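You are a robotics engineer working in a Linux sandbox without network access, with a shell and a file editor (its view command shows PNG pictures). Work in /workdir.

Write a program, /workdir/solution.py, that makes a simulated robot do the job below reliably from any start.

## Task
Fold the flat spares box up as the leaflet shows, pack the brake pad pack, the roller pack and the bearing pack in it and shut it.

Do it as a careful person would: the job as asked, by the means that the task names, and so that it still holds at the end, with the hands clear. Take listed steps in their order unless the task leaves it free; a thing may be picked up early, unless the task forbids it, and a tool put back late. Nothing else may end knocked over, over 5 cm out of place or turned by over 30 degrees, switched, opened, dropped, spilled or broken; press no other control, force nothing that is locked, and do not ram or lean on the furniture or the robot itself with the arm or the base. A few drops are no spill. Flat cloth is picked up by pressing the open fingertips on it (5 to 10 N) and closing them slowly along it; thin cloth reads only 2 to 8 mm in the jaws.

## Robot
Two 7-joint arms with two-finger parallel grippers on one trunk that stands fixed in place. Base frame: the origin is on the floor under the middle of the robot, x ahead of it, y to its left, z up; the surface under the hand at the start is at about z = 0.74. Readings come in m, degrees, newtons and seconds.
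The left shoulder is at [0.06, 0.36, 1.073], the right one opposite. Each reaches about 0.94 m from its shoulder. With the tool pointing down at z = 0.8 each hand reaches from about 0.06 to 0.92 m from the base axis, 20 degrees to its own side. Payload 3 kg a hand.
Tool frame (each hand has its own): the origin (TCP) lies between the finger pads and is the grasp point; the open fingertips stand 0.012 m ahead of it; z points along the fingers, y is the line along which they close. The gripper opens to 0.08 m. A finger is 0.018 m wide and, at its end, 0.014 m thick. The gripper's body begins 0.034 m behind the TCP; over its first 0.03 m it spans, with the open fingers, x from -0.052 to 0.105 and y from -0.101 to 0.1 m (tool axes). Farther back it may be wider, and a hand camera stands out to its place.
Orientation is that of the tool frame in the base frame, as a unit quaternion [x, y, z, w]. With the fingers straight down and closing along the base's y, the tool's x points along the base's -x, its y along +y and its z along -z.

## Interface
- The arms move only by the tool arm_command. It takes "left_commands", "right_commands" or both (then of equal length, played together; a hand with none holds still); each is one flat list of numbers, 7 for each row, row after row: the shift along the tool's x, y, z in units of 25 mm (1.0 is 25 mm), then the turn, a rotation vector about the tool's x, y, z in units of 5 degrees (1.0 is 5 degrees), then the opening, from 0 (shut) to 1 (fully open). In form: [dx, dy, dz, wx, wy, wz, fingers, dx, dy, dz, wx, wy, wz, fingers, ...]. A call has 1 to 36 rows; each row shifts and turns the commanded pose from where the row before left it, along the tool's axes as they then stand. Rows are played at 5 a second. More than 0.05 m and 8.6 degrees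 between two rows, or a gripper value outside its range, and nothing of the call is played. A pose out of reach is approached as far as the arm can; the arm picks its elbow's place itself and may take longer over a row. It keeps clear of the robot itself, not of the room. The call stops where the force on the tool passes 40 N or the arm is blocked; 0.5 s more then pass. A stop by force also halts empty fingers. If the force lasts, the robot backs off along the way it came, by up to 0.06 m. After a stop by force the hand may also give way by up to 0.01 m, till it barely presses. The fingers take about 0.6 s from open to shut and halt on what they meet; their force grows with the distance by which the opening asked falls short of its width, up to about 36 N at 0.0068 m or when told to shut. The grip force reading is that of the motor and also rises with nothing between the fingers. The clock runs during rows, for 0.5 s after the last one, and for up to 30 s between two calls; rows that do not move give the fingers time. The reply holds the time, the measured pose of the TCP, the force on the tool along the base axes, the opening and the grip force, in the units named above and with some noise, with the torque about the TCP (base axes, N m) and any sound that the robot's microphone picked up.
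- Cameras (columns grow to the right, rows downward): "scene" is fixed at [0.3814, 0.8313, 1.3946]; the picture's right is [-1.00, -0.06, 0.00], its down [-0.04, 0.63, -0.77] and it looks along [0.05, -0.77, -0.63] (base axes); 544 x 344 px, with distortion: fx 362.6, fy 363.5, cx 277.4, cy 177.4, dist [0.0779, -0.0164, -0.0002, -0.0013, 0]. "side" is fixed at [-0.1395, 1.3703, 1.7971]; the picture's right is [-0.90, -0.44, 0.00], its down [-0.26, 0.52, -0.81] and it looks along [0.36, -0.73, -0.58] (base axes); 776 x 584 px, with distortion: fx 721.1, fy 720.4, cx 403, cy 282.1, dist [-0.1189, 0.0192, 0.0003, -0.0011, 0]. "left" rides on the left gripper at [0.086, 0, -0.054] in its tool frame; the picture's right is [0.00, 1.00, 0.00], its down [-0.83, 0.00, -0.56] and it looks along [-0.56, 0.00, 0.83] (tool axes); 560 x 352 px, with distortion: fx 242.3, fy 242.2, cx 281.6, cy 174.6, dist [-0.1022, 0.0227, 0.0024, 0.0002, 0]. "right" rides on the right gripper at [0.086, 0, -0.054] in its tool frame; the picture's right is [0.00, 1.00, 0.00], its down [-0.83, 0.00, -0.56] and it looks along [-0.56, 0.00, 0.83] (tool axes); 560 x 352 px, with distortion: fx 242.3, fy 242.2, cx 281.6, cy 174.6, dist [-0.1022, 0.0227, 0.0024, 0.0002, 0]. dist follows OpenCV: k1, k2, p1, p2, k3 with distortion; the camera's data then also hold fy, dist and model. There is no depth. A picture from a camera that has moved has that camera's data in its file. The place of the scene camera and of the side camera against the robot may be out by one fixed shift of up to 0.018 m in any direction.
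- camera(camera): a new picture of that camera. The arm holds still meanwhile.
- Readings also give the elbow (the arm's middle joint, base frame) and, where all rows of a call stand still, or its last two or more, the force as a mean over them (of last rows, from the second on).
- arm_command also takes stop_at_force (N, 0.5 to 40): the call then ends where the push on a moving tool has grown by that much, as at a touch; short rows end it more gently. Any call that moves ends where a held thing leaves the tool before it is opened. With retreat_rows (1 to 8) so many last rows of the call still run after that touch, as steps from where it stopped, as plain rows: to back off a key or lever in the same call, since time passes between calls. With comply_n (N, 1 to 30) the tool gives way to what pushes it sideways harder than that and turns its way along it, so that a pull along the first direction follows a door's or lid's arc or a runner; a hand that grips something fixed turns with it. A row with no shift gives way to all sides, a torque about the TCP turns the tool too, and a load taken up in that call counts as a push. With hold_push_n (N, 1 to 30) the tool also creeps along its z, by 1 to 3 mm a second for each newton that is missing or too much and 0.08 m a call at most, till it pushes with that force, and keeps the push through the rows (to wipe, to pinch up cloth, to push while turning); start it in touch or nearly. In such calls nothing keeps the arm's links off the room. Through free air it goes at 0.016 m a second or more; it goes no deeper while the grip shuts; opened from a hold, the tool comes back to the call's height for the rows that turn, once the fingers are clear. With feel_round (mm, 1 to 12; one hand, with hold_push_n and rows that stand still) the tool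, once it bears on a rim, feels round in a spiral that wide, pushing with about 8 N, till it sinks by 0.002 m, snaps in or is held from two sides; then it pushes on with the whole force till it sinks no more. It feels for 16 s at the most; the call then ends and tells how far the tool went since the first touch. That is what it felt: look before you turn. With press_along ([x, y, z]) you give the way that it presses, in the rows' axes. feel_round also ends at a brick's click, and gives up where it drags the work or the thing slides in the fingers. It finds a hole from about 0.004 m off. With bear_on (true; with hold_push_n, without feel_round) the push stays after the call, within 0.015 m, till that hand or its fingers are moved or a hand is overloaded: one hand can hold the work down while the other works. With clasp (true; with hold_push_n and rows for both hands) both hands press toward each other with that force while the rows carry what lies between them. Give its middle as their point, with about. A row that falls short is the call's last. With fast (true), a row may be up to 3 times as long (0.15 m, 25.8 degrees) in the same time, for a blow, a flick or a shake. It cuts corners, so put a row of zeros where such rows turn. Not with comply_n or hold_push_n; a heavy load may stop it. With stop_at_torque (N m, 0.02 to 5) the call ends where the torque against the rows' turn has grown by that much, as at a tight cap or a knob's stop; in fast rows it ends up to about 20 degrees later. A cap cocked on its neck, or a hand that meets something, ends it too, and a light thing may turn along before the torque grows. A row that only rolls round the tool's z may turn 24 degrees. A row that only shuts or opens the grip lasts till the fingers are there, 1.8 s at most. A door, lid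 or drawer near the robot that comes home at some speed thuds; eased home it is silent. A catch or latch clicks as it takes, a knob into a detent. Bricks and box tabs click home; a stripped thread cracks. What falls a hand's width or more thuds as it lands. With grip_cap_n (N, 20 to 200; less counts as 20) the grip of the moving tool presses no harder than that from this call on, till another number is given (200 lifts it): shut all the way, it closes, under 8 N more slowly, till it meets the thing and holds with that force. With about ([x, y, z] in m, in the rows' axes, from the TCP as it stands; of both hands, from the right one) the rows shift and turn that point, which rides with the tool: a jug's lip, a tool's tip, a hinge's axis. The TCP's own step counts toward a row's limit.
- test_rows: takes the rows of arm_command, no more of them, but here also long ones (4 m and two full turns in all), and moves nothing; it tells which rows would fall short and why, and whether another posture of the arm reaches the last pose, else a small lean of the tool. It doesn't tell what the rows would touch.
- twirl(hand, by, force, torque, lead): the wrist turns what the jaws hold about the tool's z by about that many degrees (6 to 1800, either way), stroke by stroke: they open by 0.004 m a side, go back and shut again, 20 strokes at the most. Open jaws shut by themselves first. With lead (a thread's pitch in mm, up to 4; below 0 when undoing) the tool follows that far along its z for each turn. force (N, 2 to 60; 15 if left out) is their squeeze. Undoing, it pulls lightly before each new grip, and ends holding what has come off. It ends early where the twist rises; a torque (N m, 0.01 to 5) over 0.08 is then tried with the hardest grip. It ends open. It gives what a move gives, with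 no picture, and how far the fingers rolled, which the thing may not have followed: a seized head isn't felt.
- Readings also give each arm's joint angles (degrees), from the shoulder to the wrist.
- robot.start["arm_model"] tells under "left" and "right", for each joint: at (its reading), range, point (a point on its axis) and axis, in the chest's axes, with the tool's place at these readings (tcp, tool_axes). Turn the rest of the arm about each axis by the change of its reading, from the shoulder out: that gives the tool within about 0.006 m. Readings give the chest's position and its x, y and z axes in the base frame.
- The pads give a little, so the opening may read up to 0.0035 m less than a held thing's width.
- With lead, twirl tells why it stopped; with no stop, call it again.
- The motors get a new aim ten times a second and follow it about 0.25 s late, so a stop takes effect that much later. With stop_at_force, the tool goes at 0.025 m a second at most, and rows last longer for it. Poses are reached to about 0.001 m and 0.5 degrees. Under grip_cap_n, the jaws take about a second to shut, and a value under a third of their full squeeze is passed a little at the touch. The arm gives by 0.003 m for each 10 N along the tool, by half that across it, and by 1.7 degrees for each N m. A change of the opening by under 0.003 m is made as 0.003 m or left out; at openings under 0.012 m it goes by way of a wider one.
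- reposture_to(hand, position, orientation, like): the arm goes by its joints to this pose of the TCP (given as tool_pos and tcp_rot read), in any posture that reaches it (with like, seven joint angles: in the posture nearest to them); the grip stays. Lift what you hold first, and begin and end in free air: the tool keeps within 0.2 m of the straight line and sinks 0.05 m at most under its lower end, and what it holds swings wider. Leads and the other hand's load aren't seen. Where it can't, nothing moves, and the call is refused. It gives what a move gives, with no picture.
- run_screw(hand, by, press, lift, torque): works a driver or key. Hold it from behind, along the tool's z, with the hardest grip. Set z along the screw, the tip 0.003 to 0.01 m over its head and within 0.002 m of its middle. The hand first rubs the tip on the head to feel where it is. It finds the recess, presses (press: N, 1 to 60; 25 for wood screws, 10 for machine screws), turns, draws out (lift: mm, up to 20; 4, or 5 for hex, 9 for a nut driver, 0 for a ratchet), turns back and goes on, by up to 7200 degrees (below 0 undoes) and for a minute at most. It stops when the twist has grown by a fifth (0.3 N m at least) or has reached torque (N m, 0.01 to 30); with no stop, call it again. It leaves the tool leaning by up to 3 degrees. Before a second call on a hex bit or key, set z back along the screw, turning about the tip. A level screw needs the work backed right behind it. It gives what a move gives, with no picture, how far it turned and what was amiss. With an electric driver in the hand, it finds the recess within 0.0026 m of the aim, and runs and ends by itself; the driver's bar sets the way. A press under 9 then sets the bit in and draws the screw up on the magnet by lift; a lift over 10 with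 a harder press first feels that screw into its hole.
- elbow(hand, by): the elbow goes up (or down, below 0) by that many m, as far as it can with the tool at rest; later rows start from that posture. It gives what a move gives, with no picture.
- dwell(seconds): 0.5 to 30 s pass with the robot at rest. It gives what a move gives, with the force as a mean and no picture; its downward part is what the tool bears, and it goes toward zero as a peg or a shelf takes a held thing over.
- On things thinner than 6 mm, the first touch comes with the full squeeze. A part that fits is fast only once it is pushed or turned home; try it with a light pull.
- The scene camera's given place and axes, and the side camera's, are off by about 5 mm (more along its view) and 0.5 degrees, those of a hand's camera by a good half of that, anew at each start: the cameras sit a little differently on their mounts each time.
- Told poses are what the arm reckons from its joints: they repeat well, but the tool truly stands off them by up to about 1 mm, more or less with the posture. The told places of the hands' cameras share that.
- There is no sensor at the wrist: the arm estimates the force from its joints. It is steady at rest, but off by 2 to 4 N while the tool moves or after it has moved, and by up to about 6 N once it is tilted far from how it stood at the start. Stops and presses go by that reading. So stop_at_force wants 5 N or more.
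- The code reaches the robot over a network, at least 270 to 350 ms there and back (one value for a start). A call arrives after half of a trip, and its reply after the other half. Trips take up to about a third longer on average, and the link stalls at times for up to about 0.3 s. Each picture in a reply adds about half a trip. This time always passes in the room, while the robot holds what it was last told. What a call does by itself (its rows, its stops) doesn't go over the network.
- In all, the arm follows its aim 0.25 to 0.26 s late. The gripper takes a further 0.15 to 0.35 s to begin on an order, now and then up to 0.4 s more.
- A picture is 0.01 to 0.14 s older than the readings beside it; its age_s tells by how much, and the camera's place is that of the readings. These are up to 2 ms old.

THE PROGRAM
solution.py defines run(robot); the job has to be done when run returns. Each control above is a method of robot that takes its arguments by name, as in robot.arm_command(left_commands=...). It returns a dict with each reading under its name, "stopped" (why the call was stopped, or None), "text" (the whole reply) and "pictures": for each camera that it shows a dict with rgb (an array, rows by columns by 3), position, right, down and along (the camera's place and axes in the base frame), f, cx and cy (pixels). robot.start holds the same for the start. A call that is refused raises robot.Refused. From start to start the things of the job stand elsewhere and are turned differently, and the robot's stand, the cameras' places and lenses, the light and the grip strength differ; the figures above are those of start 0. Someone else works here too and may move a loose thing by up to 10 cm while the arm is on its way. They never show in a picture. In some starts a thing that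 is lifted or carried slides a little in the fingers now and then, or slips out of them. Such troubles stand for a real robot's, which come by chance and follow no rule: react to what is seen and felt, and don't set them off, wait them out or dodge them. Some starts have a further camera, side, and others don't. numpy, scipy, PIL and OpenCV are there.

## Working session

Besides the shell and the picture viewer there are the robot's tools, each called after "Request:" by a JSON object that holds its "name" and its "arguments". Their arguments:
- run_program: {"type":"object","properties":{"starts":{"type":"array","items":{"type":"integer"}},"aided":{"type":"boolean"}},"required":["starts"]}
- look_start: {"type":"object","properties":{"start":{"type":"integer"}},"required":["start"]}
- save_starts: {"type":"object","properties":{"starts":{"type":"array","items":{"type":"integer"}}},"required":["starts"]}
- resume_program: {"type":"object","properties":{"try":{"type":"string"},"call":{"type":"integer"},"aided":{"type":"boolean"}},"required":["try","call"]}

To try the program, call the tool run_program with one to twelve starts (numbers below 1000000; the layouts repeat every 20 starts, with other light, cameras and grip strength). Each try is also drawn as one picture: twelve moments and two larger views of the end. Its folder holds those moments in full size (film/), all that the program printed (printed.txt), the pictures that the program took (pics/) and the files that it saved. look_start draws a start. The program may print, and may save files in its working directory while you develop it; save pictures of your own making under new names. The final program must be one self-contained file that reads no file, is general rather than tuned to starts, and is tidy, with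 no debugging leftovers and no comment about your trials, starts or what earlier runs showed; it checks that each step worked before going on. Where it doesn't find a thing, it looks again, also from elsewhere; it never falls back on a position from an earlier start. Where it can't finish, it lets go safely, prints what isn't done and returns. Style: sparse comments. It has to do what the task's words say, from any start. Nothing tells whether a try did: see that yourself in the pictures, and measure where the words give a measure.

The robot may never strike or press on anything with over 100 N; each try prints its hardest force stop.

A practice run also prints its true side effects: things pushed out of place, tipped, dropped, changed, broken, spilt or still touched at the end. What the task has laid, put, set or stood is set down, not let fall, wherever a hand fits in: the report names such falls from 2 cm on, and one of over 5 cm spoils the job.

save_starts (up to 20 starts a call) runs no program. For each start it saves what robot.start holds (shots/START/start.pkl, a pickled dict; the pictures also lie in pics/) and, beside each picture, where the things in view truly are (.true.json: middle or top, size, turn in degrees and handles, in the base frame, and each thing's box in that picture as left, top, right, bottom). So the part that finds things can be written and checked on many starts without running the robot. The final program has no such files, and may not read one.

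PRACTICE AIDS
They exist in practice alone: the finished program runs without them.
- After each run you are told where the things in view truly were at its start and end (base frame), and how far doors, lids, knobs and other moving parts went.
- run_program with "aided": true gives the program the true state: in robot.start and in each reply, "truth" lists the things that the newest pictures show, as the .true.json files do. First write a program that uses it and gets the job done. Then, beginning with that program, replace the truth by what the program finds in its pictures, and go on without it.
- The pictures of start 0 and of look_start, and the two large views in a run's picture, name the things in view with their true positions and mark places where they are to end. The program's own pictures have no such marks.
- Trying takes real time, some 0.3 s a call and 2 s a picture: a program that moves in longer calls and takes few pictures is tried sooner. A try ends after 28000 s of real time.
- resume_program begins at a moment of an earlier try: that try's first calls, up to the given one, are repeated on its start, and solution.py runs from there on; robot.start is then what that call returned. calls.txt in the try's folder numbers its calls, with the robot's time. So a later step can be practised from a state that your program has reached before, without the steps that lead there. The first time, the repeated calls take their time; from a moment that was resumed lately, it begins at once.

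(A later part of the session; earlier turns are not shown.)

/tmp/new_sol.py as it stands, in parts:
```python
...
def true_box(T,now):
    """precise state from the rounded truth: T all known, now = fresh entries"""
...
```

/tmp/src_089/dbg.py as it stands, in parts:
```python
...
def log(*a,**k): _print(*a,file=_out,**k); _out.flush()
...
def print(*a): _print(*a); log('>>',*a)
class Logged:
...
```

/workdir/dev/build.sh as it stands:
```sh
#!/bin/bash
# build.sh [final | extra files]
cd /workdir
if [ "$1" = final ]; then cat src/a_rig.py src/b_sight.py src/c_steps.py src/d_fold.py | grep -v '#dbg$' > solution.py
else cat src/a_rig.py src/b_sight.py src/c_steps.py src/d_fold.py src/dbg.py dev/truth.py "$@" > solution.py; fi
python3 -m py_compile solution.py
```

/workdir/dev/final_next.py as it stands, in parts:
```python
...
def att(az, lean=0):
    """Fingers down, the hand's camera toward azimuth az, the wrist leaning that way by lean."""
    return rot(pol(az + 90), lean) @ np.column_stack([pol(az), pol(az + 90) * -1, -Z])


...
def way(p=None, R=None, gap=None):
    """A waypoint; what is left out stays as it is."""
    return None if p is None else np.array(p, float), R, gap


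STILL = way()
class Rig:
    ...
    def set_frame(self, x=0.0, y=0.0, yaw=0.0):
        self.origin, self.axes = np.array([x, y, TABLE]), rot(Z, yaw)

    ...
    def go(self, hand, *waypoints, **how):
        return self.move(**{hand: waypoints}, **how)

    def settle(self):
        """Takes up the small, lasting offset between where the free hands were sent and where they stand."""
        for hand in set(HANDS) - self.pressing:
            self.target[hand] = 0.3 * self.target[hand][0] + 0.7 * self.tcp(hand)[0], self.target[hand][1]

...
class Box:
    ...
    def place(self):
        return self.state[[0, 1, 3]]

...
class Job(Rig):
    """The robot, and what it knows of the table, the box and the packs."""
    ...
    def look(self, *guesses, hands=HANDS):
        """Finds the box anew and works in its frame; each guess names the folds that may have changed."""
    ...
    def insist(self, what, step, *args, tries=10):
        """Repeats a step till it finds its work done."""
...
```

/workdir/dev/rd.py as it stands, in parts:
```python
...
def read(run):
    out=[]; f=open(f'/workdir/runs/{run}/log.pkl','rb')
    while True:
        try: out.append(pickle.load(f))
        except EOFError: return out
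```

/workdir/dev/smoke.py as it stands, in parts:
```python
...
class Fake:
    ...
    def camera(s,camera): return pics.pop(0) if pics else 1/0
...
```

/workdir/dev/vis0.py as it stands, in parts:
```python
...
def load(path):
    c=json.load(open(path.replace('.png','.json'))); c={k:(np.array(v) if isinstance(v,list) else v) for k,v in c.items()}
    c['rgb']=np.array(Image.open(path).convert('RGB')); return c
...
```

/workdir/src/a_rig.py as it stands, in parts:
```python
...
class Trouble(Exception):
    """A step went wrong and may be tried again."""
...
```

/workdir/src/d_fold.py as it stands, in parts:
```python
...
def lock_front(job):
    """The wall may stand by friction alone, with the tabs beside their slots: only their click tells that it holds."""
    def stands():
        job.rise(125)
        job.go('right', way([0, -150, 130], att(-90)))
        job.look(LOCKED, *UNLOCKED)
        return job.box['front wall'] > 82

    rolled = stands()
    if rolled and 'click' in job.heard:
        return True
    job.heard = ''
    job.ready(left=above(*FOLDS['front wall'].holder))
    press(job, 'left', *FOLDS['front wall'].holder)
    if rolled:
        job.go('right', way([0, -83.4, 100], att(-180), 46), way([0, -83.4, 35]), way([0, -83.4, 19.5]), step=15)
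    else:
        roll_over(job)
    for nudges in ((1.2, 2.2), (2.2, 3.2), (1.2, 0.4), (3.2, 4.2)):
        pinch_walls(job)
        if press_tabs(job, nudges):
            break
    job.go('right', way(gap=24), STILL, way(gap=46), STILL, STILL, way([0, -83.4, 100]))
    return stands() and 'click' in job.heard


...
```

```bash
cd /workdir; cat src/a_rig.py; ls; ls runs 2>/dev/null | tail -5
```

```text
"""Folds the flat spares box, packs the three packs in it and shuts it.

Lengths are in mm and angles in degrees. Poses are those of the fingertips in a work frame that lies on the table,
mostly the box's own: origin in the middle of its base, y toward the lid, x toward the wall farther from the robot.
"""
import re
from collections import namedtuple

import cv2
import numpy as np
from scipy.linalg import block_diag
from scipy.ndimage import gaussian_filter1d, maximum_filter1d
from scipy.spatial import ConvexHull
from scipy.spatial.transform import Rotation

X, Y, Z = np.eye(3)
HANDS = ('left', 'right')
OTHER = {'left': 'right', 'right': 'left'}
TABLE = 740.0
TIP = 12.0
CARD = 2.8


class Trouble(Exception):
    """A step went wrong and may be tried again."""


class Unfinished(Exception):
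    """A step went wrong too often."""


def sin(a):
    return np.sin(np.radians(a))


def cos(a):
    return np.cos(np.radians(a))


def unit(v):
    return np.asarray(v, float) / np.linalg.norm(v)


def wrap(a, period=360):
    return (a + period / 2) % period - period / 2


def rot(axis, angle):
    return Rotation.from_rotvec(unit(axis) * np.radians(angle)).as_matrix()


def rotvec(R):
    return np.degrees(Rotation.from_matrix(R).as_rotvec())


def pol(az):
    return np.array([cos(az), sin(az), 0.0])


def rigid(R=np.eye(3), p=(0, 0, 0)):
    T = np.eye(4)
    T[:3, :3], T[:3, 3] = R, p
    return T


def att(az, lean=0):
    """Fingers down, the hand's camera toward azimuth az, the wrist leaning that way by lean."""
    return rot(pol(az + 90), lean) @ np.column_stack([pol(az), pol(az + 90) * -1, -Z])


# ---------------------------------------------------------------- arms

SHOULDER = {'left': np.array([60, 360, 1073.0]), 'right': np.array([60, -360, 1073.0])}
LINKS = [(0, 0, 0), (0, 0, -90), (0, 316, 90), (82.5, 0, 90), (-82.5, 384, -90), (0, 0, 90), (88, 0, 90)]
JOINT_SIGN, JOINT_ZERO = np.array([1, 1, 1, -1, 1, -1, 1]), np.array([0, 0, 0, 0, 0, 180, 45])
SEEDS = [(0, 50, 50, 125, -60, 45, roll) for roll in (-45, -140, 50)]
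JOINT_LO, JOINT_HI = np.array([-164, -99, -164, 6, -164, -33, -209]), np.array([164, 99, 164, 174, 164, 179, 119])


def link_frames(hand, q):
    T, frames = rigid(p=SHOULDER['right']), []
    for (a, d, twist), angle in zip(LINKS, JOINT_SIGN * np.asarray(q) + JOINT_ZERO):
        ct, st, c, s = cos(twist), sin(twist), cos(angle), sin(angle)
        T = T @ np.array([[c, -s, 0, a], [s * ct, c * ct, -st, -d * st], [s * st, c * st, ct, d * ct], [0, 0, 0, 1]])
        frames.append(T)
    frames.append(T @ rigid(rot(Z, 135), 207 * Z))
    mirror = np.diag([1, -1 if hand == 'left' else 1, 1, 1])
    return [mirror @ f @ mirror for f in frames]


def swivel(hand, q):
    """How far the elbow is swung outward from straight up."""
    frames = link_frames(hand, q)
    wrist, elbow = unit(frames[4][:3, 3] - SHOULDER[hand]), frames[3][:3, 3] - SHOULDER[hand]
    up = unit(Z - wrist * wrist[2])
    return np.degrees(np.arctan2(elbow @ np.cross(up, wrist) * (1 if hand == 'left' else -1), elbow @ up))


def joints_for(hand, p, R, elbow, seeds):
    """Joint angles for a pose of the TCP, as far from their limits as can be found from these seeds."""
    def miss(q):
        T = link_frames(hand, q)[-1]
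        return np.r_[(p - T[:3, 3]) / 5, rotvec(R @ T[:3, :3].T), 0.3 * wrap(elbow - swivel(hand, q))]

    found = []
    for q in np.array(seeds, float):
        for _ in range(30):
            e = miss(q)
            if np.abs(e).max() < 0.05:
                break
            J = np.column_stack([(e - miss(q + 0.01 * d)) / 0.01 for d in np.eye(7)])
            dq = np.linalg.solve(J.T @ J + 1e-4 * np.eye(7), J.T @ e)
            q = np.clip(q + dq * min(1, 20 / np.abs(dq).max()), JOINT_LO, JOINT_HI)
        found.append((min((q - JOINT_LO).min(), (JOINT_HI - q).min()) - 20 * np.abs(e).max(), tuple(q)))
    return list(max(found)[1])


def way(p=None, R=None, gap=None):
    """A waypoint; what is left out stays as it is."""
    return None if p is None else np.array(p, float), R, gap


STILL = way()


class Rig:
    def __init__(self, robot):
        self.robot, self.reply, self.heard, self.pressing = robot, robot.start, '', set()
        self.origin, self.axes = TABLE * Z, np.eye(3)
        self.target = {h: self.tcp(h) for h in HANDS}
        self.opening = {h: self.gap(h) for h in HANDS}

    def set_frame(self, x=0.0, y=0.0, yaw=0.0):
        self.origin, self.axes = np.array([x, y, TABLE]), rot(Z, yaw)

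    def tcp(self, hand):
        return (1000 * np.array(self.reply[hand + '_tool_pos']),
                Rotation.from_quat(self.reply[hand + '_tcp_rot']).as_matrix())

    def _to_frame(self, p, R):
        return self.axes.T @ (p + TIP * R[:, 2] - self.origin), self.axes.T @ R

    def _to_tcp(self, p, R):
        R = self.axes @ R
        return self.origin + self.axes @ p - TIP * R[:, 2], R

    def tip(self, hand):
        return self._to_frame(*self.tcp(hand))

    def aim(self, hand):
        return self._to_frame(*self.target[hand])

    def lag(self, hand):
        return self.tip(hand)[0] - self.aim(hand)[0]

    def force(self, hand):
        return self.axes.T @ np.array(self.reply[hand + '_contact_force'])

    def gap(self, hand):
        return min(80.0, 1000 * self.reply[hand + '_finger_gap'])

    def _rows(self, hand, waypoints, step, turn):
        (p0, R0), gap, rows = self.aim(hand), self.opening[hand], []
        for p, R, g in waypoints:
            p, R, gap = p0 if p is None else p, R0 if R is None else R, gap if g is None else g
            w = rotvec(R0.T @ R)
            n = int(np.ceil(max(1, np.linalg.norm(p - p0) / step, np.linalg.norm(w) / turn) - 1e-6))
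            rows += [(p0 + (p - p0) * k / n, R0 @ Rotation.from_rotvec(np.radians(w) * k / n).as_matrix(), gap)
                     for k in range(1, n + 1)]
            p0, R0 = p, R
        return rows

    def move(self, step=35, turn=8, options=None, restarts=4, **paths):
        """Plays the waypoints of one hand or both. True if stop_at_force ended the move."""
        plan = {hand: self._rows(hand, path, step, turn) for hand, path in paths.items()}
        total = max(map(len, plan.values()))
        for done in range(0, total, 36):
            commands = {}
            for hand, rows in plan.items():
                numbers = []
                for k in range(done, min(done + 36, total)):
                    p, R, self.opening[hand] = rows[min(k, len(rows) - 1)]
                    (p0, R0), (p, R) = self.target[hand], self._to_tcp(p, R)
                    numbers += [*R0.T @ (p - p0) / 25, *rotvec(R0.T @ R) / 5, np.clip(self.opening[hand] / 80, 0, 1)]
                    self.target[hand] = p, R
                commands[hand + '_commands'] = [float(v) for v in numbers]
            self.reply = self.robot.arm_command(**commands, **(options or {}))
            self.heard += str(self.reply.get('heard', ''))
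            why = self.reply['stopped'] or next((key for key in self.reply if 'out of reach' in key), None)
            if why:
                break
        else:
            return False
        holding = {hand: [way(*self.aim(hand))] for hand in self.pressing - plan.keys()}
        self.target = {hand: self.tcp(hand) for hand in HANDS}
        if holding and restarts:
            self.move(4, turn, None, restarts - 1, **holding)
        if 'as was asked' in why:
            return True
        # Card that shifts in the jaws stops a move without anything being amiss.
        if not restarts or 'held thing left' not in why:
            raise Trouble(why)
        log('  restart', why[:60]) #dbg
        done += max(0, int(re.search(r'row (\d+)', why)[1]) - 2)
        rest = {hand: rows[done:] or rows[-1:] for hand, rows in plan.items()}
        return self.move(step, turn, options, restarts - 1, **rest)

    def go(self, hand, *waypoints, **how):
        return self.move(**{hand: waypoints}, **how)

    def settle(self):
        """Takes up the small, lasting offset between where the free hands were sent and where they stand."""
        for hand in set(HANDS) - self.pressing:
            self.target[hand] = 0.3 * self.target[hand][0] + 0.7 * self.tcp(hand)[0], self.target[hand][1]

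    def wait(self, seconds):
        self.reply = self.robot.dwell(seconds=seconds)

    def posture(self, hand, p, R, elbow, seeds=SEEDS):
        """Goes to a pose in free air. True if it found a way to arrive with the elbow swung outward by elbow."""
        at, axes = self._to_tcp(np.array(p, float), R)
        try:
            self.reply = self.robot.reposture_to(
                hand=hand, position=[float(v) for v in at / 1000],
                orientation=[float(v) for v in Rotation.from_matrix(axes).as_quat()],
                like=[float(v) for v in joints_for(hand, at, axes, elbow, seeds)])
        except self.robot.Refused:
            log('POSTURE REFUSED', hand, p, elbow) #dbg
            self.go(hand, way(p, R))
            return False
        self.target[hand] = self.tcp(hand)
        if self.reply['stopped']:
            self.target = {h: self.tcp(h) for h in HANDS}
            raise Trouble(self.reply['stopped'])
        return True
__pycache__
dev
pics
runs
shots
solution.py
src
start0
101_start153
102_start143
103_start143
104_start143
105_start143
```

```bash
cd /workdir; cat > /tmp/body.py <<'EOF'


def _tlook(g, *a, **k):
    g.robot.camera(camera='left'); g.robot.camera(camera='right'); g.robot.camera(camera='scene')
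    g.settle()
    g.box = true_box(g.robot.T, g.robot.now)
    g.set_frame(*g.box.place())
    log('TLOOK', g.box.place(), [g.box[n] for n in ('front wall', 'wall top', 'inner wall')])
Job.look = _tlook

def run(robot):
    job = Job(Logged(robot))
    job.look()
    job.insist('lock', lock_front, tries=2)
    print(job.heard, [job.robot.T[n]['now'] for n in ('front wall', 'wall top', 'inner wall')])
EOF
dev/build.sh /tmp/body.py
```

```text
(no output)
```

Request:
{"name": "resume_program", "arguments": {"try": "101_start143", "call": 258, "aided": true}}

```text
start 143: the program ran to its end; ended at 667 s after 47 calls; force stops 1, the hardest at 40 N; side effects: none; picture: runs/106_start143/film.png
truly, at the start (base frame, m): flat spares box middle [0.412, 0.055, 0.741], turned 7.0 degrees; brake pad pack middle [0.333, -0.18, 0.75], turned 125.0 degrees; flat spares box inside top [0.411, 0.057, 0.743], turned 7.0 degrees; roller pack middle [0.462, -0.253, 0.75], turned 105.0 degrees; bearing pack middle [0.593, -0.128, 0.749], turned 89.0 degrees; leaflet middle [0.751, 0.285, 0.873], turned -78.0 degrees; flat spares box right back ear middle [0.514, 0.182, 0.741], turned to 0.0 degrees (shut 90.0, open 0.0); flat spares box right lid wing middle [0.489, 0.292, 0.741], turned to 0.0 degrees (shut 90.0, open 0.0); flat spares box right side middle [0.529, 0.071, 0.741], turned to 0.0 degrees (shut 90.0, open 0.0); flat spares box back wall middle [0.397, 0.168, 0.741], turned to -0.0 degrees (shut 90.0, open 0.0); flat spares box inner wall middle [0.434, -0.116, 0.741], turned to -0.0 degrees (shut 90.0, open 0.0); flat spares box lid middle [0.383, 0.275, 0.741], turned to 0.0 degrees (shut 90.0, open 0.0); flat spares box wall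 top middle [0.43, -0.087, 0.741], turned to -0.0 degrees (shut 90.0, open 0.0); flat spares box right front ear middle [0.543, -0.041, 0.741], turned to -0.0 degrees (shut 90.0, open 0.0); flat spares box lid flap middle [0.37, 0.377, 0.741], turned to 0.0 degrees (shut 90.0, open 0.0); flat spares box front wall middle [0.426, -0.057, 0.741], turned to -0.0 degrees (shut 90.0, open 0.0)
truly, at the end (base frame, m): flat spares box middle [0.445, 0.048, 0.742], turned 15.0 degrees; brake pad pack middle [0.471, -0.368, 0.75], turned 90.0 degrees; flat spares box inside top [0.445, 0.049, 0.743], turned 15.0 degrees; roller pack middle [0.462, -0.253, 0.75], turned 105.0 degrees; bearing pack middle [0.645, -0.205, 0.749], turned 90.0 degrees; flat spares box wall top middle [0.467, -0.033, 0.794], turned to 92.7 degrees (shut 90.0, open 0.0); flat spares box front wall middle [0.468, -0.036, 0.768], turned to 89.5 degrees (shut 90.0, open 0.0); flat spares box inner wall middle [0.466, -0.029, 0.768], turned to 86.6 degrees (shut 90.0, open 0.0); flat spares box back wall middle [0.417, 0.157, 0.742], turned to -0.1 degrees (shut 90.0, open 0.0); flat spares box lid middle [0.389, 0.262, 0.741], turned to 0.1 degrees (shut 90.0, open 0.0); flat spares box left front ear middle [0.406, -0.049, 0.768], turned to 89.6 degrees (shut 90.0, open 0.0); flat spares box right front ear middle [0.527, -0.017, 0.768], turned to 89.6 degrees (shut 90.0, open 0.0); flat spares box right back ear middle [0.485, 0.143, 0.768], turned to 92.7 degrees (shut 90.0, open 0.0); flat spares box left back ear middle [0.364, 0.111, 0.768], turned to 92.5 degrees (shut 90.0, open 0.0); flat spares box right lid wing middle [0.492, 0.292, 0.742], turned to 0.4 degrees (shut 90.0, open 0.0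); flat spares box left lid wing middle [0.284, 0.238, 0.742], turned to 0.5 degrees (shut 90.0, open 0.0)
truly, parts that move: flat spares box right back ear turns from 90 (shut) to 0 (open) degrees: 0 at the start, 0 to 92.8 on the way, 92.7 at the end; flat spares box right lid wing turns from 90 (shut) to 0 (open) degrees: 0 at the start, 0 to 0.4 on the way, 0.4 at the end; flat spares box right side turns from 90 (shut) to 0 (open) degrees: 0 at the start, 0 to 89.8 on the way, 89.8 at the end; flat spares box back wall turns from 90 (shut) to 0 (open) degrees: -0 at the start, -0.4 to 0.9 on the way, -0.1 at the end; flat spares box inner wall turns from 90 (shut) to 0 (open) degrees: -0 at the start, -0 to 109.9 on the way, 86.6 at the end; flat spares box lid turns from 90 (shut) to 0 (open) degrees: 0 at the start, 0 to 1.2 on the way, 0.1 at the end; flat spares box wall top turns from 90 (shut) to 0 (open) degrees: -0 at the start, -0 to 94.4 on the way, 92.7 at the end; flat spares box right front ear turns from 90 (shut) to 0 (open) degrees: -0 at the start, -0 to 90.3 on the way, 89.6 at the end
Not done yet: lock (stopped in row 1 (left hand): the force on the tool passed its limit at 40 N (the readings are from after the stop); the commanded pose is now the measured one).
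click, click [89.5, 92.7, 86.6]
```

```bash
cd /workdir; cat runs/106_start143/trace.txt | cut -c1-220; tail -50 runs/106_start143/calls.txt | cut -c1-160
```

```text
TLOOK [445.1  47.3  14.7] [np.float64(89.8), np.float64(69.7), np.float64(108.0)]
== lock c3 t579 56 10
TLOOK [445.1  47.3  14.7] [np.float64(89.8), np.float64(69.7), np.float64(108.0)]
  press left [-0.5 -0.2  7.4] [ 1.7  3.5 25.8] 1.6
>> Not done yet: lock (stopped in row 1 (left hand): the force on the tool passed its limit at 40 N (the readings are from after the stop); the commanded pose is now the measured one).
TLOOK [445.   47.6  14.6] [np.float64(51.5), np.float64(51.6), np.float64(63.8)]
  press left [ 0.6 -0.8  7.2] [ 0.   3.7 23.3] 1.6
  ## stood [0.1 0.4 3. ] 15.0 1 bw=1 fw=90 iw=64 nbe=92 nfe=90 ns=88 fbe=93 ffe=90 fs=88 wt=52
  ## astride [0.1 0.4 3. ] 15.0 1 bw=1 fw=90 iw=64 nbe=92 nfe=90 ns=88 fbe=93 ffe=90 fs=88 wt=52
  ## over [0.1 0.4 3. ] 15.0 1 bw=1 fw=90 iw=64 nbe=92 nfe=90 ns=88 fbe=93 ffe=90 fs=88 wt=52
  ## pinched [0.1 0.4 1. ] 15.0 0 fw=90 iw=109 nbe=92 nfe=90 ns=89 fbe=93 ffe=90 fs=88 wt=71
[0.2 0.5 1.2] [ 1.2 -2.4  6. ] 8.9 
  tabs 1.2 [  1.2 -83.4   9.6] [-11.   -4.1  36.3] 12.9 0.1 click, click
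  ##  [1.1 0.2 1. ] 15.0 0 fw=90 iw=85 nbe=92 nfe=90 ns=89 fbe=93 ffe=90 fs=90 wt=94
TLOOK [445.4  47.7  14.7] [np.float64(89.5), np.float64(92.7), np.float64(86.6)]
>> click, click [89.5, 92.7, 86.6]
256 573.4 s arm_command
257 575.4 s arm_command
258 578.6 s arm_command
259 579.0 s camera
260 579.6 s camera
261 580.1 s camera
262 581.4 s arm_command
263 581.8 s camera
264 582.3 s camera
265 582.8 s camera
266 584.1 s arm_command
267 585.8 s arm_command
268 588.3 s arm_command
269 589.7 s arm_command
270 591.0 s arm_command
271 595.6 s arm_command
272 597.0 s arm_command
273 598.2 s arm_command
274 600.5 s arm_command
275 602.6 s arm_command
276 604.9 s arm_command
277 608.2 s arm_command
278 608.5 s camera
279 609.0 s camera
280 609.6 s camera
281 611.1 s arm_command
282 612.8 s arm_command
283 615.2 s arm_command
284 616.7 s arm_command
285 621.0 s arm_command
286 623.9 s arm_command
287 627.5 s arm_command
288 630.4 s arm_command
289 634.1 s arm_command
290 636.6 s arm_command
291 639.8 s arm_command
292 642.1 s arm_command
293 645.5 s arm_command
294 647.0 s arm_command
295 648.6 s arm_command
296 649.9 s arm_command
297 653.7 s dwell
298 656.0 s arm_command
299 657.2 s arm_command
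300 660.4 s arm_command
301 662.5 s arm_command
302 665.7 s arm_command
303 666.1 s camera
304 666.5 s camera
305 667.0 s camera
```

```bash
cd /workdir; python3 - <<'EOF'
import pickle,numpy as np
np.set_printoptions(precision=1,suppress=True,linewidth=200)
f=open('runs/106_start143/log.pkl','rb'); i=0
while True:
    try: n,kw,out=pickle.load(f)
    except EOFError: break
    if 7<=i<=21 and n!='camera':
        T={t['name'].replace('flat spares box ',''):t.get('now') for t in out.get('truth',[])}
        print(i+258,n,{k:(len(v)//7 if isinstance(v,list) else v) for k,v in kw.items()},'L',np.array(out['left_tool_pos'])*1000,np.array(out['left_contact_force']),'R',np.array(out['right_tool_pos'])*1000,np.array(out['right_contact_force']),out['right_finger_gap'],[T.get(k) for k in('front wall','wall top','inner wall')],out.get('heard'),(out['stopped'] or '')[:70])
    i+=1
EOF
```

```text
266 arm_command {'left_commands': 1} L [402.9 208.7 876.4] [ 2.  -0.2 -0.7] R [482.9 -97.8 881.8] [-0.4 -1.4  2.4] 0.0458 [89.8, 69.7, 108.0] None 
267 arm_command {'left_commands': 4} L [402.4 208.8 765.8] [ 1.9 -0.1  1.6] R [482.9 -98.  881.9] [-0.1 -0.2  1.8] 0.0458 [89.8, 69.7, 108.0] None 
268 arm_command {'left_commands': 8} L [402.3 208.7 756.5] [ 0.9  2.1 16.3] R [482.8 -97.8 881.9] [0.2 0.3 2.1] 0.0458 [89.8, 69.7, 107.9] None 
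269 arm_command {'left_commands': 3} L [402.3 208.6 756.4] [ 0.8  3.3 22.6] R [482.7 -97.9 881.9] [0.2 0.3 2. ] 0.0458 [89.7, 69.8, 107.8] None 
270 arm_command {'left_commands': 2} L [402.3 208.6 756.3] [ 0.8  3.8 25.8] R [482.7 -97.9 881.9] [0.4 0.3 1.9] 0.0458 [89.7, 69.8, 107.7] None 
271 arm_command {'right_commands': 19} L [402.3 208.6 756.3] [ 0.8  3.5 26.1] R [465.2 -33.6 771.1] [ 0.  -1.7  3.7] 0.0458 [89.7, 69.8, 107.3] None 
272 arm_command {'right_commands': 5, 'grip_cap_n': 200} L [402.4 208.2 756.8] [1.7 0.1 1.5] R [464.9 -33.2 771.5] [-0.2 -0.9  2.4] 0.0089 [90.0, 70.3, 109.8] None stopped in row 1 (left hand): the force on the tool passed its limit a
273 arm_command {'left_commands': 2} L [402.4 208.2 756.4] [-0.4  1.6 24. ] R [464.9 -33.2 771.6] [ 1.5 -1.2  2.5] 0.0089 [90.0, 70.2, 109.9] None 
274 arm_command {'right_commands': 5} L [402.4 208.2 756.4] [ 0.   1.1 23.8] R [464.5 -33.4 771.7] [-0.8 -0.4  3.1] 0.0462 [87.8, 67.9, 85.7] None 
275 arm_command {'right_commands': 6} L [402.4 208.2 756.4] [ 0.1  1.3 24.1] R [464.1 -34.2 921.9] [-0.1 -2.2  1.9] 0.046 [51.6, 51.6, 63.8] None 
276 arm_command {'left_commands': 7} L [402.1 209.1 921.4] [ 2.1 -0.2 -1.2] R [464.4 -33.5 921.5] [-0.6 -2.7  1.6] 0.046 [51.5, 51.6, 63.8] None 
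277 arm_command {'right_commands': 12} L [402.2 208.8 921.4] [ 1.8  0.  -0.6] R [483.3 -98.  881.7] [-1.8  0.   1.6] 0.046 [51.5, 51.6, 63.8] None 
```

```bash
cd /workdir; python3 - <<'EOF'
s=open('src/d_fold.py').read()
old="""        job.go('right', way([0, -83.4, 100], att(-180), 46), way([0, -83.4, 35]), way([0, -83.4, 19.5]), step=15)
"""
new="""        job.go('right', way([0, -83.4, 100], att(-180), 46), way([0, -83.4, 35]), way([0, -83.4, 19.5]),
               *[way(gap=gap) for gap in (36, 28, 22, 17, 13)], STILL, step=15)
"""
assert old in s
open('src/d_fold.py','w').write(s.replace(old,new))
EOF
dev/build.sh /tmp/body.py
```

```text
(no output)
```

Request:
{"name": "resume_program", "arguments": {"try": "101_start143", "call": 258, "aided": true}}

```text
start 143: the program crashed; ended at 652 s after 40 calls; force stops 2, the hardest at 40 N; side effects: none; picture: runs/107_start143/film.png
truly, at the start (base frame, m): flat spares box middle [0.412, 0.055, 0.741], turned 7.0 degrees; brake pad pack middle [0.333, -0.18, 0.75], turned 125.0 degrees; flat spares box inside top [0.411, 0.057, 0.743], turned 7.0 degrees; roller pack middle [0.462, -0.253, 0.75], turned 105.0 degrees; bearing pack middle [0.593, -0.128, 0.749], turned 89.0 degrees; leaflet middle [0.751, 0.285, 0.873], turned -78.0 degrees; flat spares box right back ear middle [0.514, 0.182, 0.741], turned to 0.0 degrees (shut 90.0, open 0.0); flat spares box right lid wing middle [0.489, 0.292, 0.741], turned to 0.0 degrees (shut 90.0, open 0.0); flat spares box right side middle [0.529, 0.071, 0.741], turned to 0.0 degrees (shut 90.0, open 0.0); flat spares box back wall middle [0.397, 0.168, 0.741], turned to -0.0 degrees (shut 90.0, open 0.0); flat spares box inner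 wall middle [0.434, -0.116, 0.741], turned to -0.0 degrees (shut 90.0, open 0.0); flat spares box lid middle [0.383, 0.275, 0.741], turned to 0.0 degrees (shut 90.0, open 0.0); flat spares box wall top middle [0.43, -0.087, 0.741], turned to -0.0 degrees (shut 90.0, open 0.0); flat spares box right front ear middle [0.543, -0.041, 0.741], turned to -0.0 degrees (shut 90.0, open 0.0); flat spares box lid flap middle [0.37, 0.377, 0.741], turned to 0.0 degrees (shut 90.0, open 0.0); flat spares box front wall middle [0.426, -0.057, 0.741], turned to -0.0 degrees (shut 90.0, open 0.0)
truly, at the end (base frame, m): flat spares box middle [0.446, 0.049, 0.742], turned 15.0 degrees; brake pad pack middle [0.471, -0.368, 0.75], turned 90.0 degrees; flat spares box inside top [0.445, 0.051, 0.743], turned 15.0 degrees; roller pack middle [0.462, -0.253, 0.75], turned 105.0 degrees; bearing pack middle [0.645, -0.205, 0.749], turned 90.0 degrees; flat spares box inner wall middle [0.469, -0.04, 0.795], turned to 64.3 degrees (shut 90.0, open 0.0); flat spares box wall top middle [0.476, -0.066, 0.787], turned to 51.5 degrees (shut 90.0, open 0.0); flat spares box front wall middle [0.472, -0.051, 0.762], turned to 51.8 degrees (shut 90.0, open 0.0); flat spares box left front ear middle [0.407, -0.049, 0.769], turned to 86.1 degrees (shut 90.0, open 0.0); flat spares box right front ear middle [0.528, -0.017, 0.769], turned to 86.1 degrees (shut 90.0, open 0.0); flat spares box right back ear middle [0.486, 0.144, 0.769], turned to 92.7 degrees (shut 90.0, open 0.0); flat spares box left back ear middle [0.364, 0.112, 0.769], turned to 92.6 degrees (shut 90.0, open 0.0); flat spares box back wall middle [0.417, 0.159, 0.742], turned to -0.2 degrees (shut 90.0, open 0.0); flat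 spares box lid middle [0.39, 0.263, 0.741], turned to 0.2 degrees (shut 90.0, open 0.0); flat spares box left side middle [0.357, 0.026, 0.768], turned to 88.4 degrees (shut 90.0, open 0.0); flat spares box right side middle [0.535, 0.072, 0.768], turned to 88.4 degrees (shut 90.0, open 0.0)
truly, parts that move: flat spares box right back ear turns from 90 (shut) to 0 (open) degrees: 0 at the start, 0 to 92.8 on the way, 92.7 at the end; flat spares box right lid wing turns from 90 (shut) to 0 (open) degrees: 0 at the start, 0 to 0.4 on the way, 0.4 at the end; flat spares box right side turns from 90 (shut) to 0 (open) degrees: 0 at the start, 0 to 88.6 on the way, 88.4 at the end; flat spares box back wall turns from 90 (shut) to 0 (open) degrees: -0 at the start, -0.3 to 0.8 on the way, -0.2 at the end; flat spares box inner wall turns from 90 (shut) to 0 (open) degrees: -0 at the start, -0 to 110.8 on the way, 64.3 at the end; flat spares box lid turns from 90 (shut) to 0 (open) degrees: 0 at the start, 0 to 0.2 on the way, 0.2 at the end; flat spares box wall top turns from 90 (shut) to 0 (open) degrees: -0 at the start, -0 to 75.9 on the way, 51.5 at the end; flat spares box right front ear turns from 90 (shut) to 0 (open) degrees: -0 at the start, -0 to 90.7 on the way, 86.1 at the end
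Not done yet: lock (stopped in row 1 (left hand): the force on the tool passed its limit at 40 N (the readings are from after the stop); the commanded pose is now the measured one).
Not done yet: lock (stopped in row 1 (left hand): the force on the tool passed its limit at 40 N (the readings are from after the stop); the commanded pose is now the measured one).
Traceback (most recent call last):
  File "solution.py", line 1649, in run
    job.insist('lock', lock_front, tries=2)
    ~~~~~~~~~~^^^^^^^^^^^^^^^^^^^^^^^^^^^^^
  File "solution.py", line 1616, in _dinsist
    return _insist(g,what,*a,**k)
  File "solution.py", line 829, in insist
    raise Unfinished(what)
<run_path>.Unfinished: lock
```

```bash
cd /workdir; cat > dev/calls.py <<'EOF'
import pickle,numpy as np,sys
np.set_printoptions(precision=1,suppress=True,linewidth=200)
f=open(f'runs/{sys.argv[1]}/log.pkl','rb'); i=0
while True:
    try: n,kw,out=pickle.load(f)
    except EOFError: break
    if int(sys.argv[2])<=i<=int(sys.argv[3]) and n not in('camera','start'):
        T={t['name'].replace('flat spares box ',''):t.get('now') for t in out.get('truth',[])}
        print(i,n[:3],{k[:5]:(len(v)//7 if isinstance(v,list) else v) for k,v in kw.items()},'L',np.array(out['left_tool_pos'])*1000,np.array(out['left_contact_force']),out['left_finger_gap'],'R',np.array(out['right_tool_pos'])*1000,np.array(out['right_contact_force']),out['right_finger_gap'],[T.get(k) for k in('front wall','wall top','inner wall')],out.get('heard') or '',(out['stopped'] or '')[:40])
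    i+=1
EOF
python3 dev/calls.py 107_start143 9 40; cut -c1-200 runs/107_start143/trace.txt
```

```text
9 arm {'left_': 4} L [402.3 208.5 765.7] [1.7 0.3 1.9] 0.0764 R [482.8 -97.9 881.9] [ 0.1 -1.3  2.4] 0.0458 [89.8, 69.7, 108.0]  
10 arm {'left_': 8} L [402.6 209.  756.5] [ 0.8  2.4 16.6] 0.0764 R [482.8 -97.9 881.9] [ 0.3 -1.1  2.4] 0.0458 [89.8, 69.7, 107.9]  
11 arm {'left_': 3} L [402.6 208.9 756.4] [ 0.8  3.6 22.8] 0.0764 R [482.7 -97.9 881.9] [ 0.2 -1.1  2.3] 0.0458 [89.7, 69.8, 107.8]  
12 arm {'left_': 2} L [402.6 208.9 756.3] [ 0.7  4.1 26.1] 0.0764 R [482.7 -97.9 882. ] [ 0.2 -1.3  2.3] 0.0458 [89.7, 69.8, 107.7]  
13 arm {'right': 25} L [402.7 208.7 756.3] [ 1.   3.7 25.8] 0.0764 R [465.2 -33.1 770.9] [-0.3 -1.6  3.9] 0.0129 [89.7, 69.8, 107.2]  
14 arm {'right': 5, 'grip_': 200} L [403.  208.5 756.7] [2.6 0.6 2.5] 0.0764 R [465.6 -32.4 771.2] [ 0.3 -2.5  3.9] 0.0089 [90.0, 69.3, 110.8]  stopped in row 1 (left hand): the force 
15 arm {'left_': 2} L [402.9 208.5 756.2] [ 3.8  2.6 24.5] 0.0764 R [465.5 -32.4 771.2] [ 1.9 -1.7  4. ] 0.0089 [90.0, 69.3, 110.8]  
16 arm {'right': 5} L [402.9 208.5 756.2] [ 4.1  2.2 24.2] 0.0764 R [465.2 -32.4 771.6] [ 0.  -0.7  4.5] 0.0462 [87.7, 67.8, 86.0]  
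17 arm {'right': 6} L [402.9 208.5 756.2] [ 4.7  1.9 22.7] 0.0764 R [464.5 -32.7 921.2] [-0.2 -0.8  1.3] 0.046 [51.6, 51.4, 64.4]  
18 arm {'left_': 7} L [401.9 209.7 921.5] [ 2.3  0.  -0.5] 0.0764 R [465.  -32.5 921.7] [-0.5 -0.7  0.3] 0.046 [51.6, 51.4, 64.4]  
19 arm {'right': 12} L [402.3 209.5 921.7] [ 2.5  0.3 -0.7] 0.0764 R [482.7 -98.1 881.8] [-0.5 -0.7  3.4] 0.046 [51.6, 51.4, 64.4]  
23 arm {'left_': 2} L [402.7 209.4 876.8] [0.9 0.4 1.7] 0.0764 R [482.8 -98.2 882.1] [-0.5 -0.7  3.3] 0.046 [51.6, 51.4, 64.4]  
24 arm {'left_': 4} L [403.2 209.1 766.4] [1.1 0.4 0.9] 0.0764 R [482.7 -98.2 882.2] [-0.5 -1.1  3.1] 0.046 [51.6, 51.4, 64.4]  
25 arm {'left_': 8} L [403.1 209.5 756.5] [ 0.7  1.6 12.9] 0.0762 R [482.7 -98.1 882.2] [-0.4 -1.   2.9] 0.046 [51.5, 51.4, 64.4]  
26 arm {'left_': 3} L [403.1 209.5 756.3] [ 0.3  3.2 22.1] 0.0762 R [482.6 -98.1 882.3] [-0.5 -1.1  2.9] 0.046 [51.5, 51.4, 64.4]  
27 arm {'left_': 2} L [403.1 209.5 756.2] [ 0.2  3.7 25.3] 0.0764 R [482.6 -98.1 882.3] [-0.4 -1.   3. ] 0.046 [51.5, 51.4, 64.4]  
28 arm {'right': 17} L [403.1 209.4 756.2] [ 0.4  3.2 25.3] 0.0764 R [473.9 -64.1 807.2] [-0.9 -0.3  2.7] 0.08 [51.5, 51.4, 64.4]  
29 arm {'right': 10} L [403.2 209.4 756.2] [ 0.2  3.2 25.3] 0.0764 R [461.5 -14.5 823.7] [ 0.6 -3.2  2.5] 0.08 [89.6, 51.4, 64.4]  
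30 arm {'right': 9} L [403.2 209.7 756.2] [ 0.1  4.  25.1] 0.0764 R [464.2 -25.9 813.7] [ 1.1 -2.9  2.8] 0.0485 [89.9, 51.4, 64.4]  
31 arm {'right': 10} L [403.2 209.7 756.2] [ 0.7  2.9 24.5] 0.0764 R [462.4 -19.6 801.2] [-0.4 -3.5  3.2] 0.0348 [89.4, 52.1, 64.4]  
32 arm {'right': 14, 'stop_': 32} L [403.2 209.6 756.2] [ 0.3  3.6 24.9] 0.0764 R [465.  -25.5 773.4] [ 2.8 -3.7  7.7] 0.0217 [90.5, 72.6, 88.5]  
33 arm {'right': 8} L [403.2 209.7 756.7] [2.1 0.8 2.5] 0.0764 R [465.1 -28.2 772. ] [ 1.2 -0.8  2.5] 0.0169 [89.0, 75.9, 93.0]  stopped in row 4 (right hand): the held 
34 arm {'left_': 3} L [403.2 209.6 756.2] [ 0.8  3.8 24.4] 0.0764 R [465.1 -28.2 772.3] [ 1.2 -0.9  2.6] 0.0169 [89.0, 75.9, 93.0]  
35 arm {'right': 6} L [403.2 209.6 756.2] [ 1.1  3.6 24.8] 0.0764 R [465.5 -28.8 771.5] [0.2 0.7 5. ] 0.0152 [89.4, 74.3, 96.4]  
36 arm {'right': 9, 'grip_': 200} L [403.2 209.8 756.7] [1.3 0.1 0.3] 0.0764 R [467.  -31.5 772. ] [ 2.6 -1.   3.3] 0.0089 [90.0, 70.7, 109.5]  stopped in row 1 (left hand): the force 
37 arm {'left_': 3} L [403.1 209.6 756.2] [ 0.5  3.9 23.5] 0.0764 R [466.8 -31.6 772. ] [ 3.2 -2.1  2.7] 0.0089 [90.0, 70.6, 109.5]  
38 arm {'right': 5} L [403.1 209.6 756.2] [ 0.2  3.6 23.7] 0.0764 R [466.5 -31.5 772.4] [ 1.7 -0.9  3.2] 0.0462 [87.8, 67.7, 85.6]  
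39 arm {'right': 6} L [403.1 209.6 756.2] [ 0.4  3.8 23.6] 0.0764 R [466.4 -31.8 921.8] [-0.7 -0.9  2.2] 0.046 [51.8, 51.5, 64.3]  
40 arm {'left_': 7} L [403.8 209.5 921.2] [ 1.1  1.5 -0.6] 0.0764 R [466.5 -31.8 921.8] [-0.1 -0.9  2.6] 0.046 [51.8, 51.5, 64.3]  
TLOOK [445.1  47.3  14.7] [np.float64(89.8), np.float64(69.7), np.float64(108.0)]
== lock c3 t579 56 10
TLOOK [445.1  47.3  14.7] [np.float64(89.8), np.float64(69.7), np.float64(108.0)]
  press left [-0.1  0.   7.4] [ 1.7  3.8 26.1] 1.9
>> Not done yet: lock (stopped in row 1 (left hand): the force on the tool passed its limit at 40 N (the readings are from after the stop); the commanded pose is now the measured one).
TLOOK [445.1  48.3  14.6] [np.float64(51.6), np.float64(51.4), np.float64(64.4)]
  press left [-0.  -0.5  7.9] [ 1.1  3.5 25.3] 0.9
  ## stood [-0.2 -0.3  2. ] 15.0 1 fw=90 iw=64 nbe=93 nfe=90 ns=89 fbe=93 ffe=90 fs=89 wt=51
  ## astride [1.  0.4 3. ] 15.0 1 bw=1 fw=90 iw=64 nbe=93 nfe=90 ns=89 fbe=93 ffe=90 fs=89 wt=51
  ## over [1.  0.4 3. ] 15.0 1 bw=1 fw=89 iw=64 nbe=93 nfe=90 ns=88 fbe=93 ffe=90 fs=88 wt=52
  restart stopped in row 4 (right hand): the held thing left the tool;
>> Not done yet: lock (stopped in row 1 (left hand): the force on the tool passed its limit at 40 N (the readings are from after the stop); the commanded pose is now the measured one).
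```

```bash
cd /workdir; cat dev/stops.py; ls runs | grep -E '^(089|092|097|099|101)_' | while read r; do grep -H 'passed its limit' runs/$r/printed.txt | cut -c1-150; done
```

```text
import pickle,sys,numpy as np
np.set_printoptions(precision=1,suppress=True,linewidth=200)
for run in sys.argv[1:]:
    f=open(f'runs/{run}/log.pkl','rb'); L=[]
    while True:
        try: n,kw,out=pickle.load(f)
        except EOFError: break
        out={k:v for k,v in out.items() if k not in('pictures','truth')}; L.append((n,kw,out))
    for i,(n,kw,out) in enumerate(L):
        if out.get('stopped') and 'passed its limit' in out['stopped']:
            h='left' if '(left' in out['stopped'] else 'right'
            print(run,i,out['stopped'][:32])
            for j in range(i-5,i+1):
                n,kw,o=L[j]
                if n=='camera': continue
                print('   ',j,n[:5],{k[0]:len(v)//7 for k,v in kw.items() if 'commands' in k},np.array(o[h+'_tool_pos'])*1000,np.array(o[h+'_contact_force']),'%.0f'%np.linalg.norm(o[h+'_contact_force']),np.array(o[h+'_joint angles']).round(0))
runs/089_start103/printed.txt:Not done yet: fold up the far side wall (stopped in row 8 (right hand): the force on the tool passed its limit at 40 N (
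runs/089_start104/printed.txt:Not done yet: fold up the front wall (stopped in row 9 (left hand): the force on the tool passed its limit at 40 N (the 
runs/089_start105/printed.txt:Not done yet: fold in the back ears (stopped in row 12 (right hand): the force on the tool passed its limit at 40 N (the
runs/092_start112/printed.txt:Not done yet: slide the blank within reach of both hands (stopped in row 13 (left hand): the force on the tool passed it
runs/092_start113/printed.txt:Not done yet: slide the blank within reach of both hands (stopped in row 17 (left hand): the force on the tool passed it
runs/092_start115/printed.txt:Not done yet: fold up the front wall (stopped in row 9 (left hand): the force on the tool passed its limit at 40 N (the 
runs/092_start116/printed.txt:Not done yet: lock the inner wall (stopped in row 2 (left hand): the force on the tool passed its limit at 40 N (the rea
runs/092_start116/printed.txt:Not done yet: lock the inner wall (stopped in row 1 (left hand): the force on the tool passed its limit at 40 N (the rea
runs/092_start119/printed.txt:Not done yet: fold up the front wall (stopped in row 9 (left hand): the force on the tool passed its limit at 40 N (the 
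runs/097_start121/printed.txt:Not done yet: slide the blank within reach of both hands (stopped in row 36 (left hand): the force on the tool passed it
runs/097_start123/printed.txt:Not done yet: slide the blank within reach of both hands (stopped in row 4 (right hand): the force on the tool passed it
runs/097_start124/printed.txt:Not done yet: fold in the front ears (stopped in row 7 (right hand): the force on the tool passed its limit at 40 N (the
runs/097_start125/printed.txt:Not done yet: fold in the back ears (stopped in row 12 (right hand): the force on the tool passed its limit at 40 N (the
runs/097_start129/printed.txt:Not done yet: fold up the flap (stopped in row 3 (left hand): the force on the tool passed its limit at 40 N (the readin
runs/099_start132/printed.txt:Not done yet: slide the blank within reach of both hands (stopped in row 8 (left hand): the force on the tool passed its
runs/099_start132/printed.txt:Not done yet: slide the blank within reach of both hands (stopped in row 6 (left hand): the force on the tool passed its
runs/099_start132/printed.txt:Not done yet: slide the blank within reach of both hands (stopped in row 14 (left hand): the force on the tool passed it
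runs/099_start133/printed.txt:Not done yet: slide the blank within reach of both hands (stopped in row 4 (left hand): the force on the tool passed its
runs/099_start133/printed.txt:Not done yet: slide the blank within reach of both hands (stopped in row 8 (left hand): the force on the tool passed its
runs/099_start133/printed.txt:Not done yet: slide the blank within reach of both hands (stopped in row 5 (left hand): the force on the tool passed its
runs/099_start134/printed.txt:Not done yet: slide the blank within reach of both hands (stopped in row 12 (left hand): the force on the tool passed it
runs/099_start134/printed.txt:Not done yet: slide the blank within reach of both hands (stopped in row 8 (left hand): the force on the tool passed its
runs/099_start134/printed.txt:Not done yet: fold in the back ears (stopped in row 13 (right hand): the force on the tool passed its limit at 40 N (the
runs/099_start138/printed.txt:Not done yet: fold up the front wall (stopped in row 9 (left hand): the force on the tool passed its limit at 40 N (the 
runs/101_start141/printed.txt:Not done yet: slide the blank within reach of both hands (stopped in row 13 (left hand): the force on the tool passed it
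runs/101_start143/printed.txt:Not done yet: lock the inner wall (stopped in row 10 (left hand): the force on the tool passed its limit at 40 N (the re
runs/101_start153/printed.txt:Not done yet: fold up the front wall (stopped in row 9 (left hand): the force on the tool passed its limit at 40 N (the 
runs/101_start153/printed.txt:Not done yet: fold up the flap (stopped in row 6 (left hand): the force on the tool passed its limit at 40 N (the readin
```

```bash
cd /workdir; python3 - <<'EOF'
s=open('src/a_rig.py').read()
old="""        # Card that shifts in the jaws stops a move without anything being amiss.
        if not restarts or 'held thing left' not in why:
            raise Trouble(why)
"""
new="""        # Card that shifts in the jaws, or jerks under the hand that holds it down, stops a move with nothing amiss.
        harmless = ['held thing left', *[f'({hand} hand): the force' for hand in holding]]
        if not restarts or not any(words in why for words in harmless):
            raise Trouble(why)
"""
assert old in s
open('src/a_rig.py','w').write(s.replace(old,new))
EOF
dev/build.sh /tmp/body.py; grep -h 'passed its limit' runs/*/printed.txt | sed 's/.*(stopped/stopped/' | sed 's/row [0-9]*/row N/' | cut -c1-200 | sort | uniq -c
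```

```text
      4    >> stopped in row N (left hand): the force on the tool passed its limit at 40 N (the readings are from after the stop); the commanded pose is now the measured one []
      1    >> stopped in row N (left hand): the force on the tool passed its limit at 46 N (the readings are from after the stop) (hand on the other arm); the commanded pose is now the measured one [] {}
      8    >> stopped in row N (right hand): the force on the tool passed its limit at 40 N (the readings are from after the stop); the commanded pose is now the measured one []
      1    >> stopped in row N (right hand): the force on the tool passed its limit at 40 N (the readings are from after the stop); the commanded pose is now the measured one [] {}
      1    >> stopped in row N (right hand): the force on the tool passed its limit at 42 N (the readings are from after the stop); the commanded pose is now the measured one []
      1    >> stopped in row N (right hand): the force on the tool passed its limit at 49 N (the readings are from after the stop); the commanded pose is now the measured one []
      1    >> stopped in row N (right hand): the force on the tool passed its limit at 50 N (the readings are from after the stop); the commanded pose is now the measured one []
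      1    >> stopped in row N (right hand): the force on the tool passed its limit at 50 N (the readings are from after the stop); the commanded pose is now the measured one [] {}
      2 <run_path>.Trouble: stopped in row N (left hand): the force on the tool passed its limit at 40 N (the readings are from after the stop); the commanded pose is now the measured one
      1 <run_path>.Trouble: stopped in row N (left hand): the force on the tool passed its limit at 42 N (the readings are from after the stop); the commanded pose is now the measured one
      4 <run_path>.Trouble: stopped in row N (right hand): the force on the tool passed its limit at 40 N (the readings are from after the stop); the commanded pose is now the measured one
      1 <run_path>.Trouble: stopped in row N (right hand): the force on the tool passed its limit at 44 N (the readings are from after the stop); the commanded pose is now the measured one
      1 right t 22.2 err [-7.2 -4.6  0.6] [ 1.5 -1.5 45.2] stopped in row N (right hand): the force on the tool passed its limit at 49 N (the readings are from after the stop) (hand on the other arm); the com
     32 stopped in row N (left hand): the force on the tool passed its limit at 40 N (the readings are from after the stop); the commanded pose is now the measured one).
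      1 stopped in row N (left hand): the force on the tool passed its limit at 46 N (the readings are from after the stop); the commanded pose is now the measured one).
      1 stopped in row N (left hand): the force on the tool passed its limit at 48 N (the readings are from after the stop); the commanded pose is now the measured one).
     10 stopped in row N (right hand): the force on the tool passed its limit at 40 N (the readings are from after the stop); the commanded pose is now the measured one).
      1 stopped in row N (right hand): the force on the tool passed its limit at 41 N (the readings are from after the stop); the commanded pose is now the measured one).
      1 stopped in row N (right hand): the force on the tool passed its limit at 42 N (the readings are from after the stop); the commanded pose is now the measured one).
      2 stopped in row N (right hand): the force on the tool passed its limit at 43 N (the readings are from after the stop); the commanded pose is now the measured one).
      1 stopped in row N (right hand): the force on the tool passed its limit at 45 N (the readings are from after the stop); the commanded pose is now the measured one).
      1 stopped in row N (right hand): the force on the tool passed its limit at 47 N (the readings are from after the stop); the commanded pose is now the measured one).
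      1 stopped in row N (right hand): the force on the tool passed its limit at 50 N (the readings are from after the stop); the commanded pose is now the measured one
```

Request:
{"name": "resume_program", "arguments": {"try": "101_start143", "call": 258, "aided": true}}

```text
start 143: the program ran to its end; ended at 792 s after 115 calls; force stops 2, the hardest at 40 N; side effects: none; picture: runs/108_start143/film.png
truly, at the start (base frame, m): flat spares box middle [0.412, 0.055, 0.741], turned 7.0 degrees; brake pad pack middle [0.333, -0.18, 0.75], turned 125.0 degrees; flat spares box inside top [0.411, 0.057, 0.743], turned 7.0 degrees; roller pack middle [0.462, -0.253, 0.75], turned 105.0 degrees; bearing pack middle [0.593, -0.128, 0.749], turned 89.0 degrees; leaflet middle [0.751, 0.285, 0.873], turned -78.0 degrees; flat spares box right back ear middle [0.514, 0.182, 0.741], turned to 0.0 degrees (shut 90.0, open 0.0); flat spares box right lid wing middle [0.489, 0.292, 0.741], turned to 0.0 degrees (shut 90.0, open 0.0); flat spares box right side middle [0.529, 0.071, 0.741], turned to 0.0 degrees (shut 90.0, open 0.0); flat spares box back wall middle [0.397, 0.168, 0.741], turned to -0.0 degrees (shut 90.0, open 0.0); flat spares box inner wall middle [0.434, -0.116, 0.741], turned to -0.0 degrees (shut 90.0, open 0.0); flat spares box lid middle [0.383, 0.275, 0.741], turned to 0.0 degrees (shut 90.0, open 0.0); flat spares box wall top middle [0.43, -0.087, 0.741], turned to -0.0 degrees (shut 90.0, open 0.0); flat spares box right front ear middle [0.543, -0.041, 0.741], turned to -0.0 degrees (shut 90.0, open 0.0); flat spares box lid flap middle [0.37, 0.377, 0.741], turned to 0.0 degrees (shut 90.0, open 0.0); flat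 spares box front wall middle [0.426, -0.057, 0.741], turned to -0.0 degrees (shut 90.0, open 0.0)
truly, at the end (base frame, m): flat spares box middle [0.444, 0.045, 0.742], turned 14.0 degrees; brake pad pack middle [0.471, -0.368, 0.75], turned 90.0 degrees; flat spares box inside top [0.444, 0.046, 0.743], turned 14.0 degrees; roller pack middle [0.462, -0.253, 0.75], turned 105.0 degrees; bearing pack middle [0.645, -0.205, 0.749], turned 90.0 degrees; flat spares box wall top middle [0.465, -0.036, 0.794], turned to 92.9 degrees (shut 90.0, open 0.0); flat spares box front wall middle [0.466, -0.04, 0.768], turned to 89.5 degrees (shut 90.0, open 0.0); flat spares box inner wall middle [0.464, -0.033, 0.768], turned to 86.3 degrees (shut 90.0, open 0.0); flat spares box back wall middle [0.416, 0.154, 0.742], turned to -0.1 degrees (shut 90.0, open 0.0); flat spares box lid middle [0.39, 0.259, 0.741], turned to 0.1 degrees (shut 90.0, open 0.0); flat spares box right front ear middle [0.525, -0.021, 0.768], turned to 89.6 degrees (shut 90.0, open 0.0); flat spares box left front ear middle [0.405, -0.052, 0.768], turned to 89.6 degrees (shut 90.0, open 0.0); flat spares box right back ear middle [0.485, 0.139, 0.768], turned to 92.4 degrees (shut 90.0, open 0.0); flat spares box left back ear middle [0.364, 0.109, 0.768], turned to 92.3 degrees (shut 90.0, open 0.0); flat spares box right lid wing middle [0.493, 0.289, 0.742], turned to 0.6 degrees (shut 90.0, open 0.0); flat spares box left lid wing middle [0.285, 0.236, 0.742], turned to 0.7 degrees (shut 90.0, open 0.0)
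truly, parts that move: flat spares box right back ear turns from 90 (shut) to 0 (open) degrees: 0 at the start, 0 to 92.8 on the way, 92.4 at the end; flat spares box right lid wing turns from 90 (shut) to 0 (open) degrees: 0 at the start, 0 to 0.6 on the way, 0.6 at the end; flat spares box right side turns from 90 (shut) to 0 (open) degrees: 0 at the start, 0 to 89.8 on the way, 89.8 at the end; flat spares box back wall turns from 90 (shut) to 0 (open) degrees: -0 at the start, -1.6 to 0.8 on the way, -0.1 at the end; flat spares box inner wall turns from 90 (shut) to 0 (open) degrees: -0 at the start, -0 to 111.6 on the way, 86.3 at the end; flat spares box lid turns from 90 (shut) to 0 (open) degrees: 0 at the start, 0 to 1.7 on the way, 0.1 at the end; flat spares box wall top turns from 90 (shut) to 0 (open) degrees: -0 at the start, -0 to 94.6 on the way, 92.9 at the end; flat spares box right front ear turns from 90 (shut) to 0 (open) degrees: -0 at the start, -0 to 90 on the way, 89.6 at the end
Not done yet: lock.
click, click [89.5, 92.9, 86.3]
```

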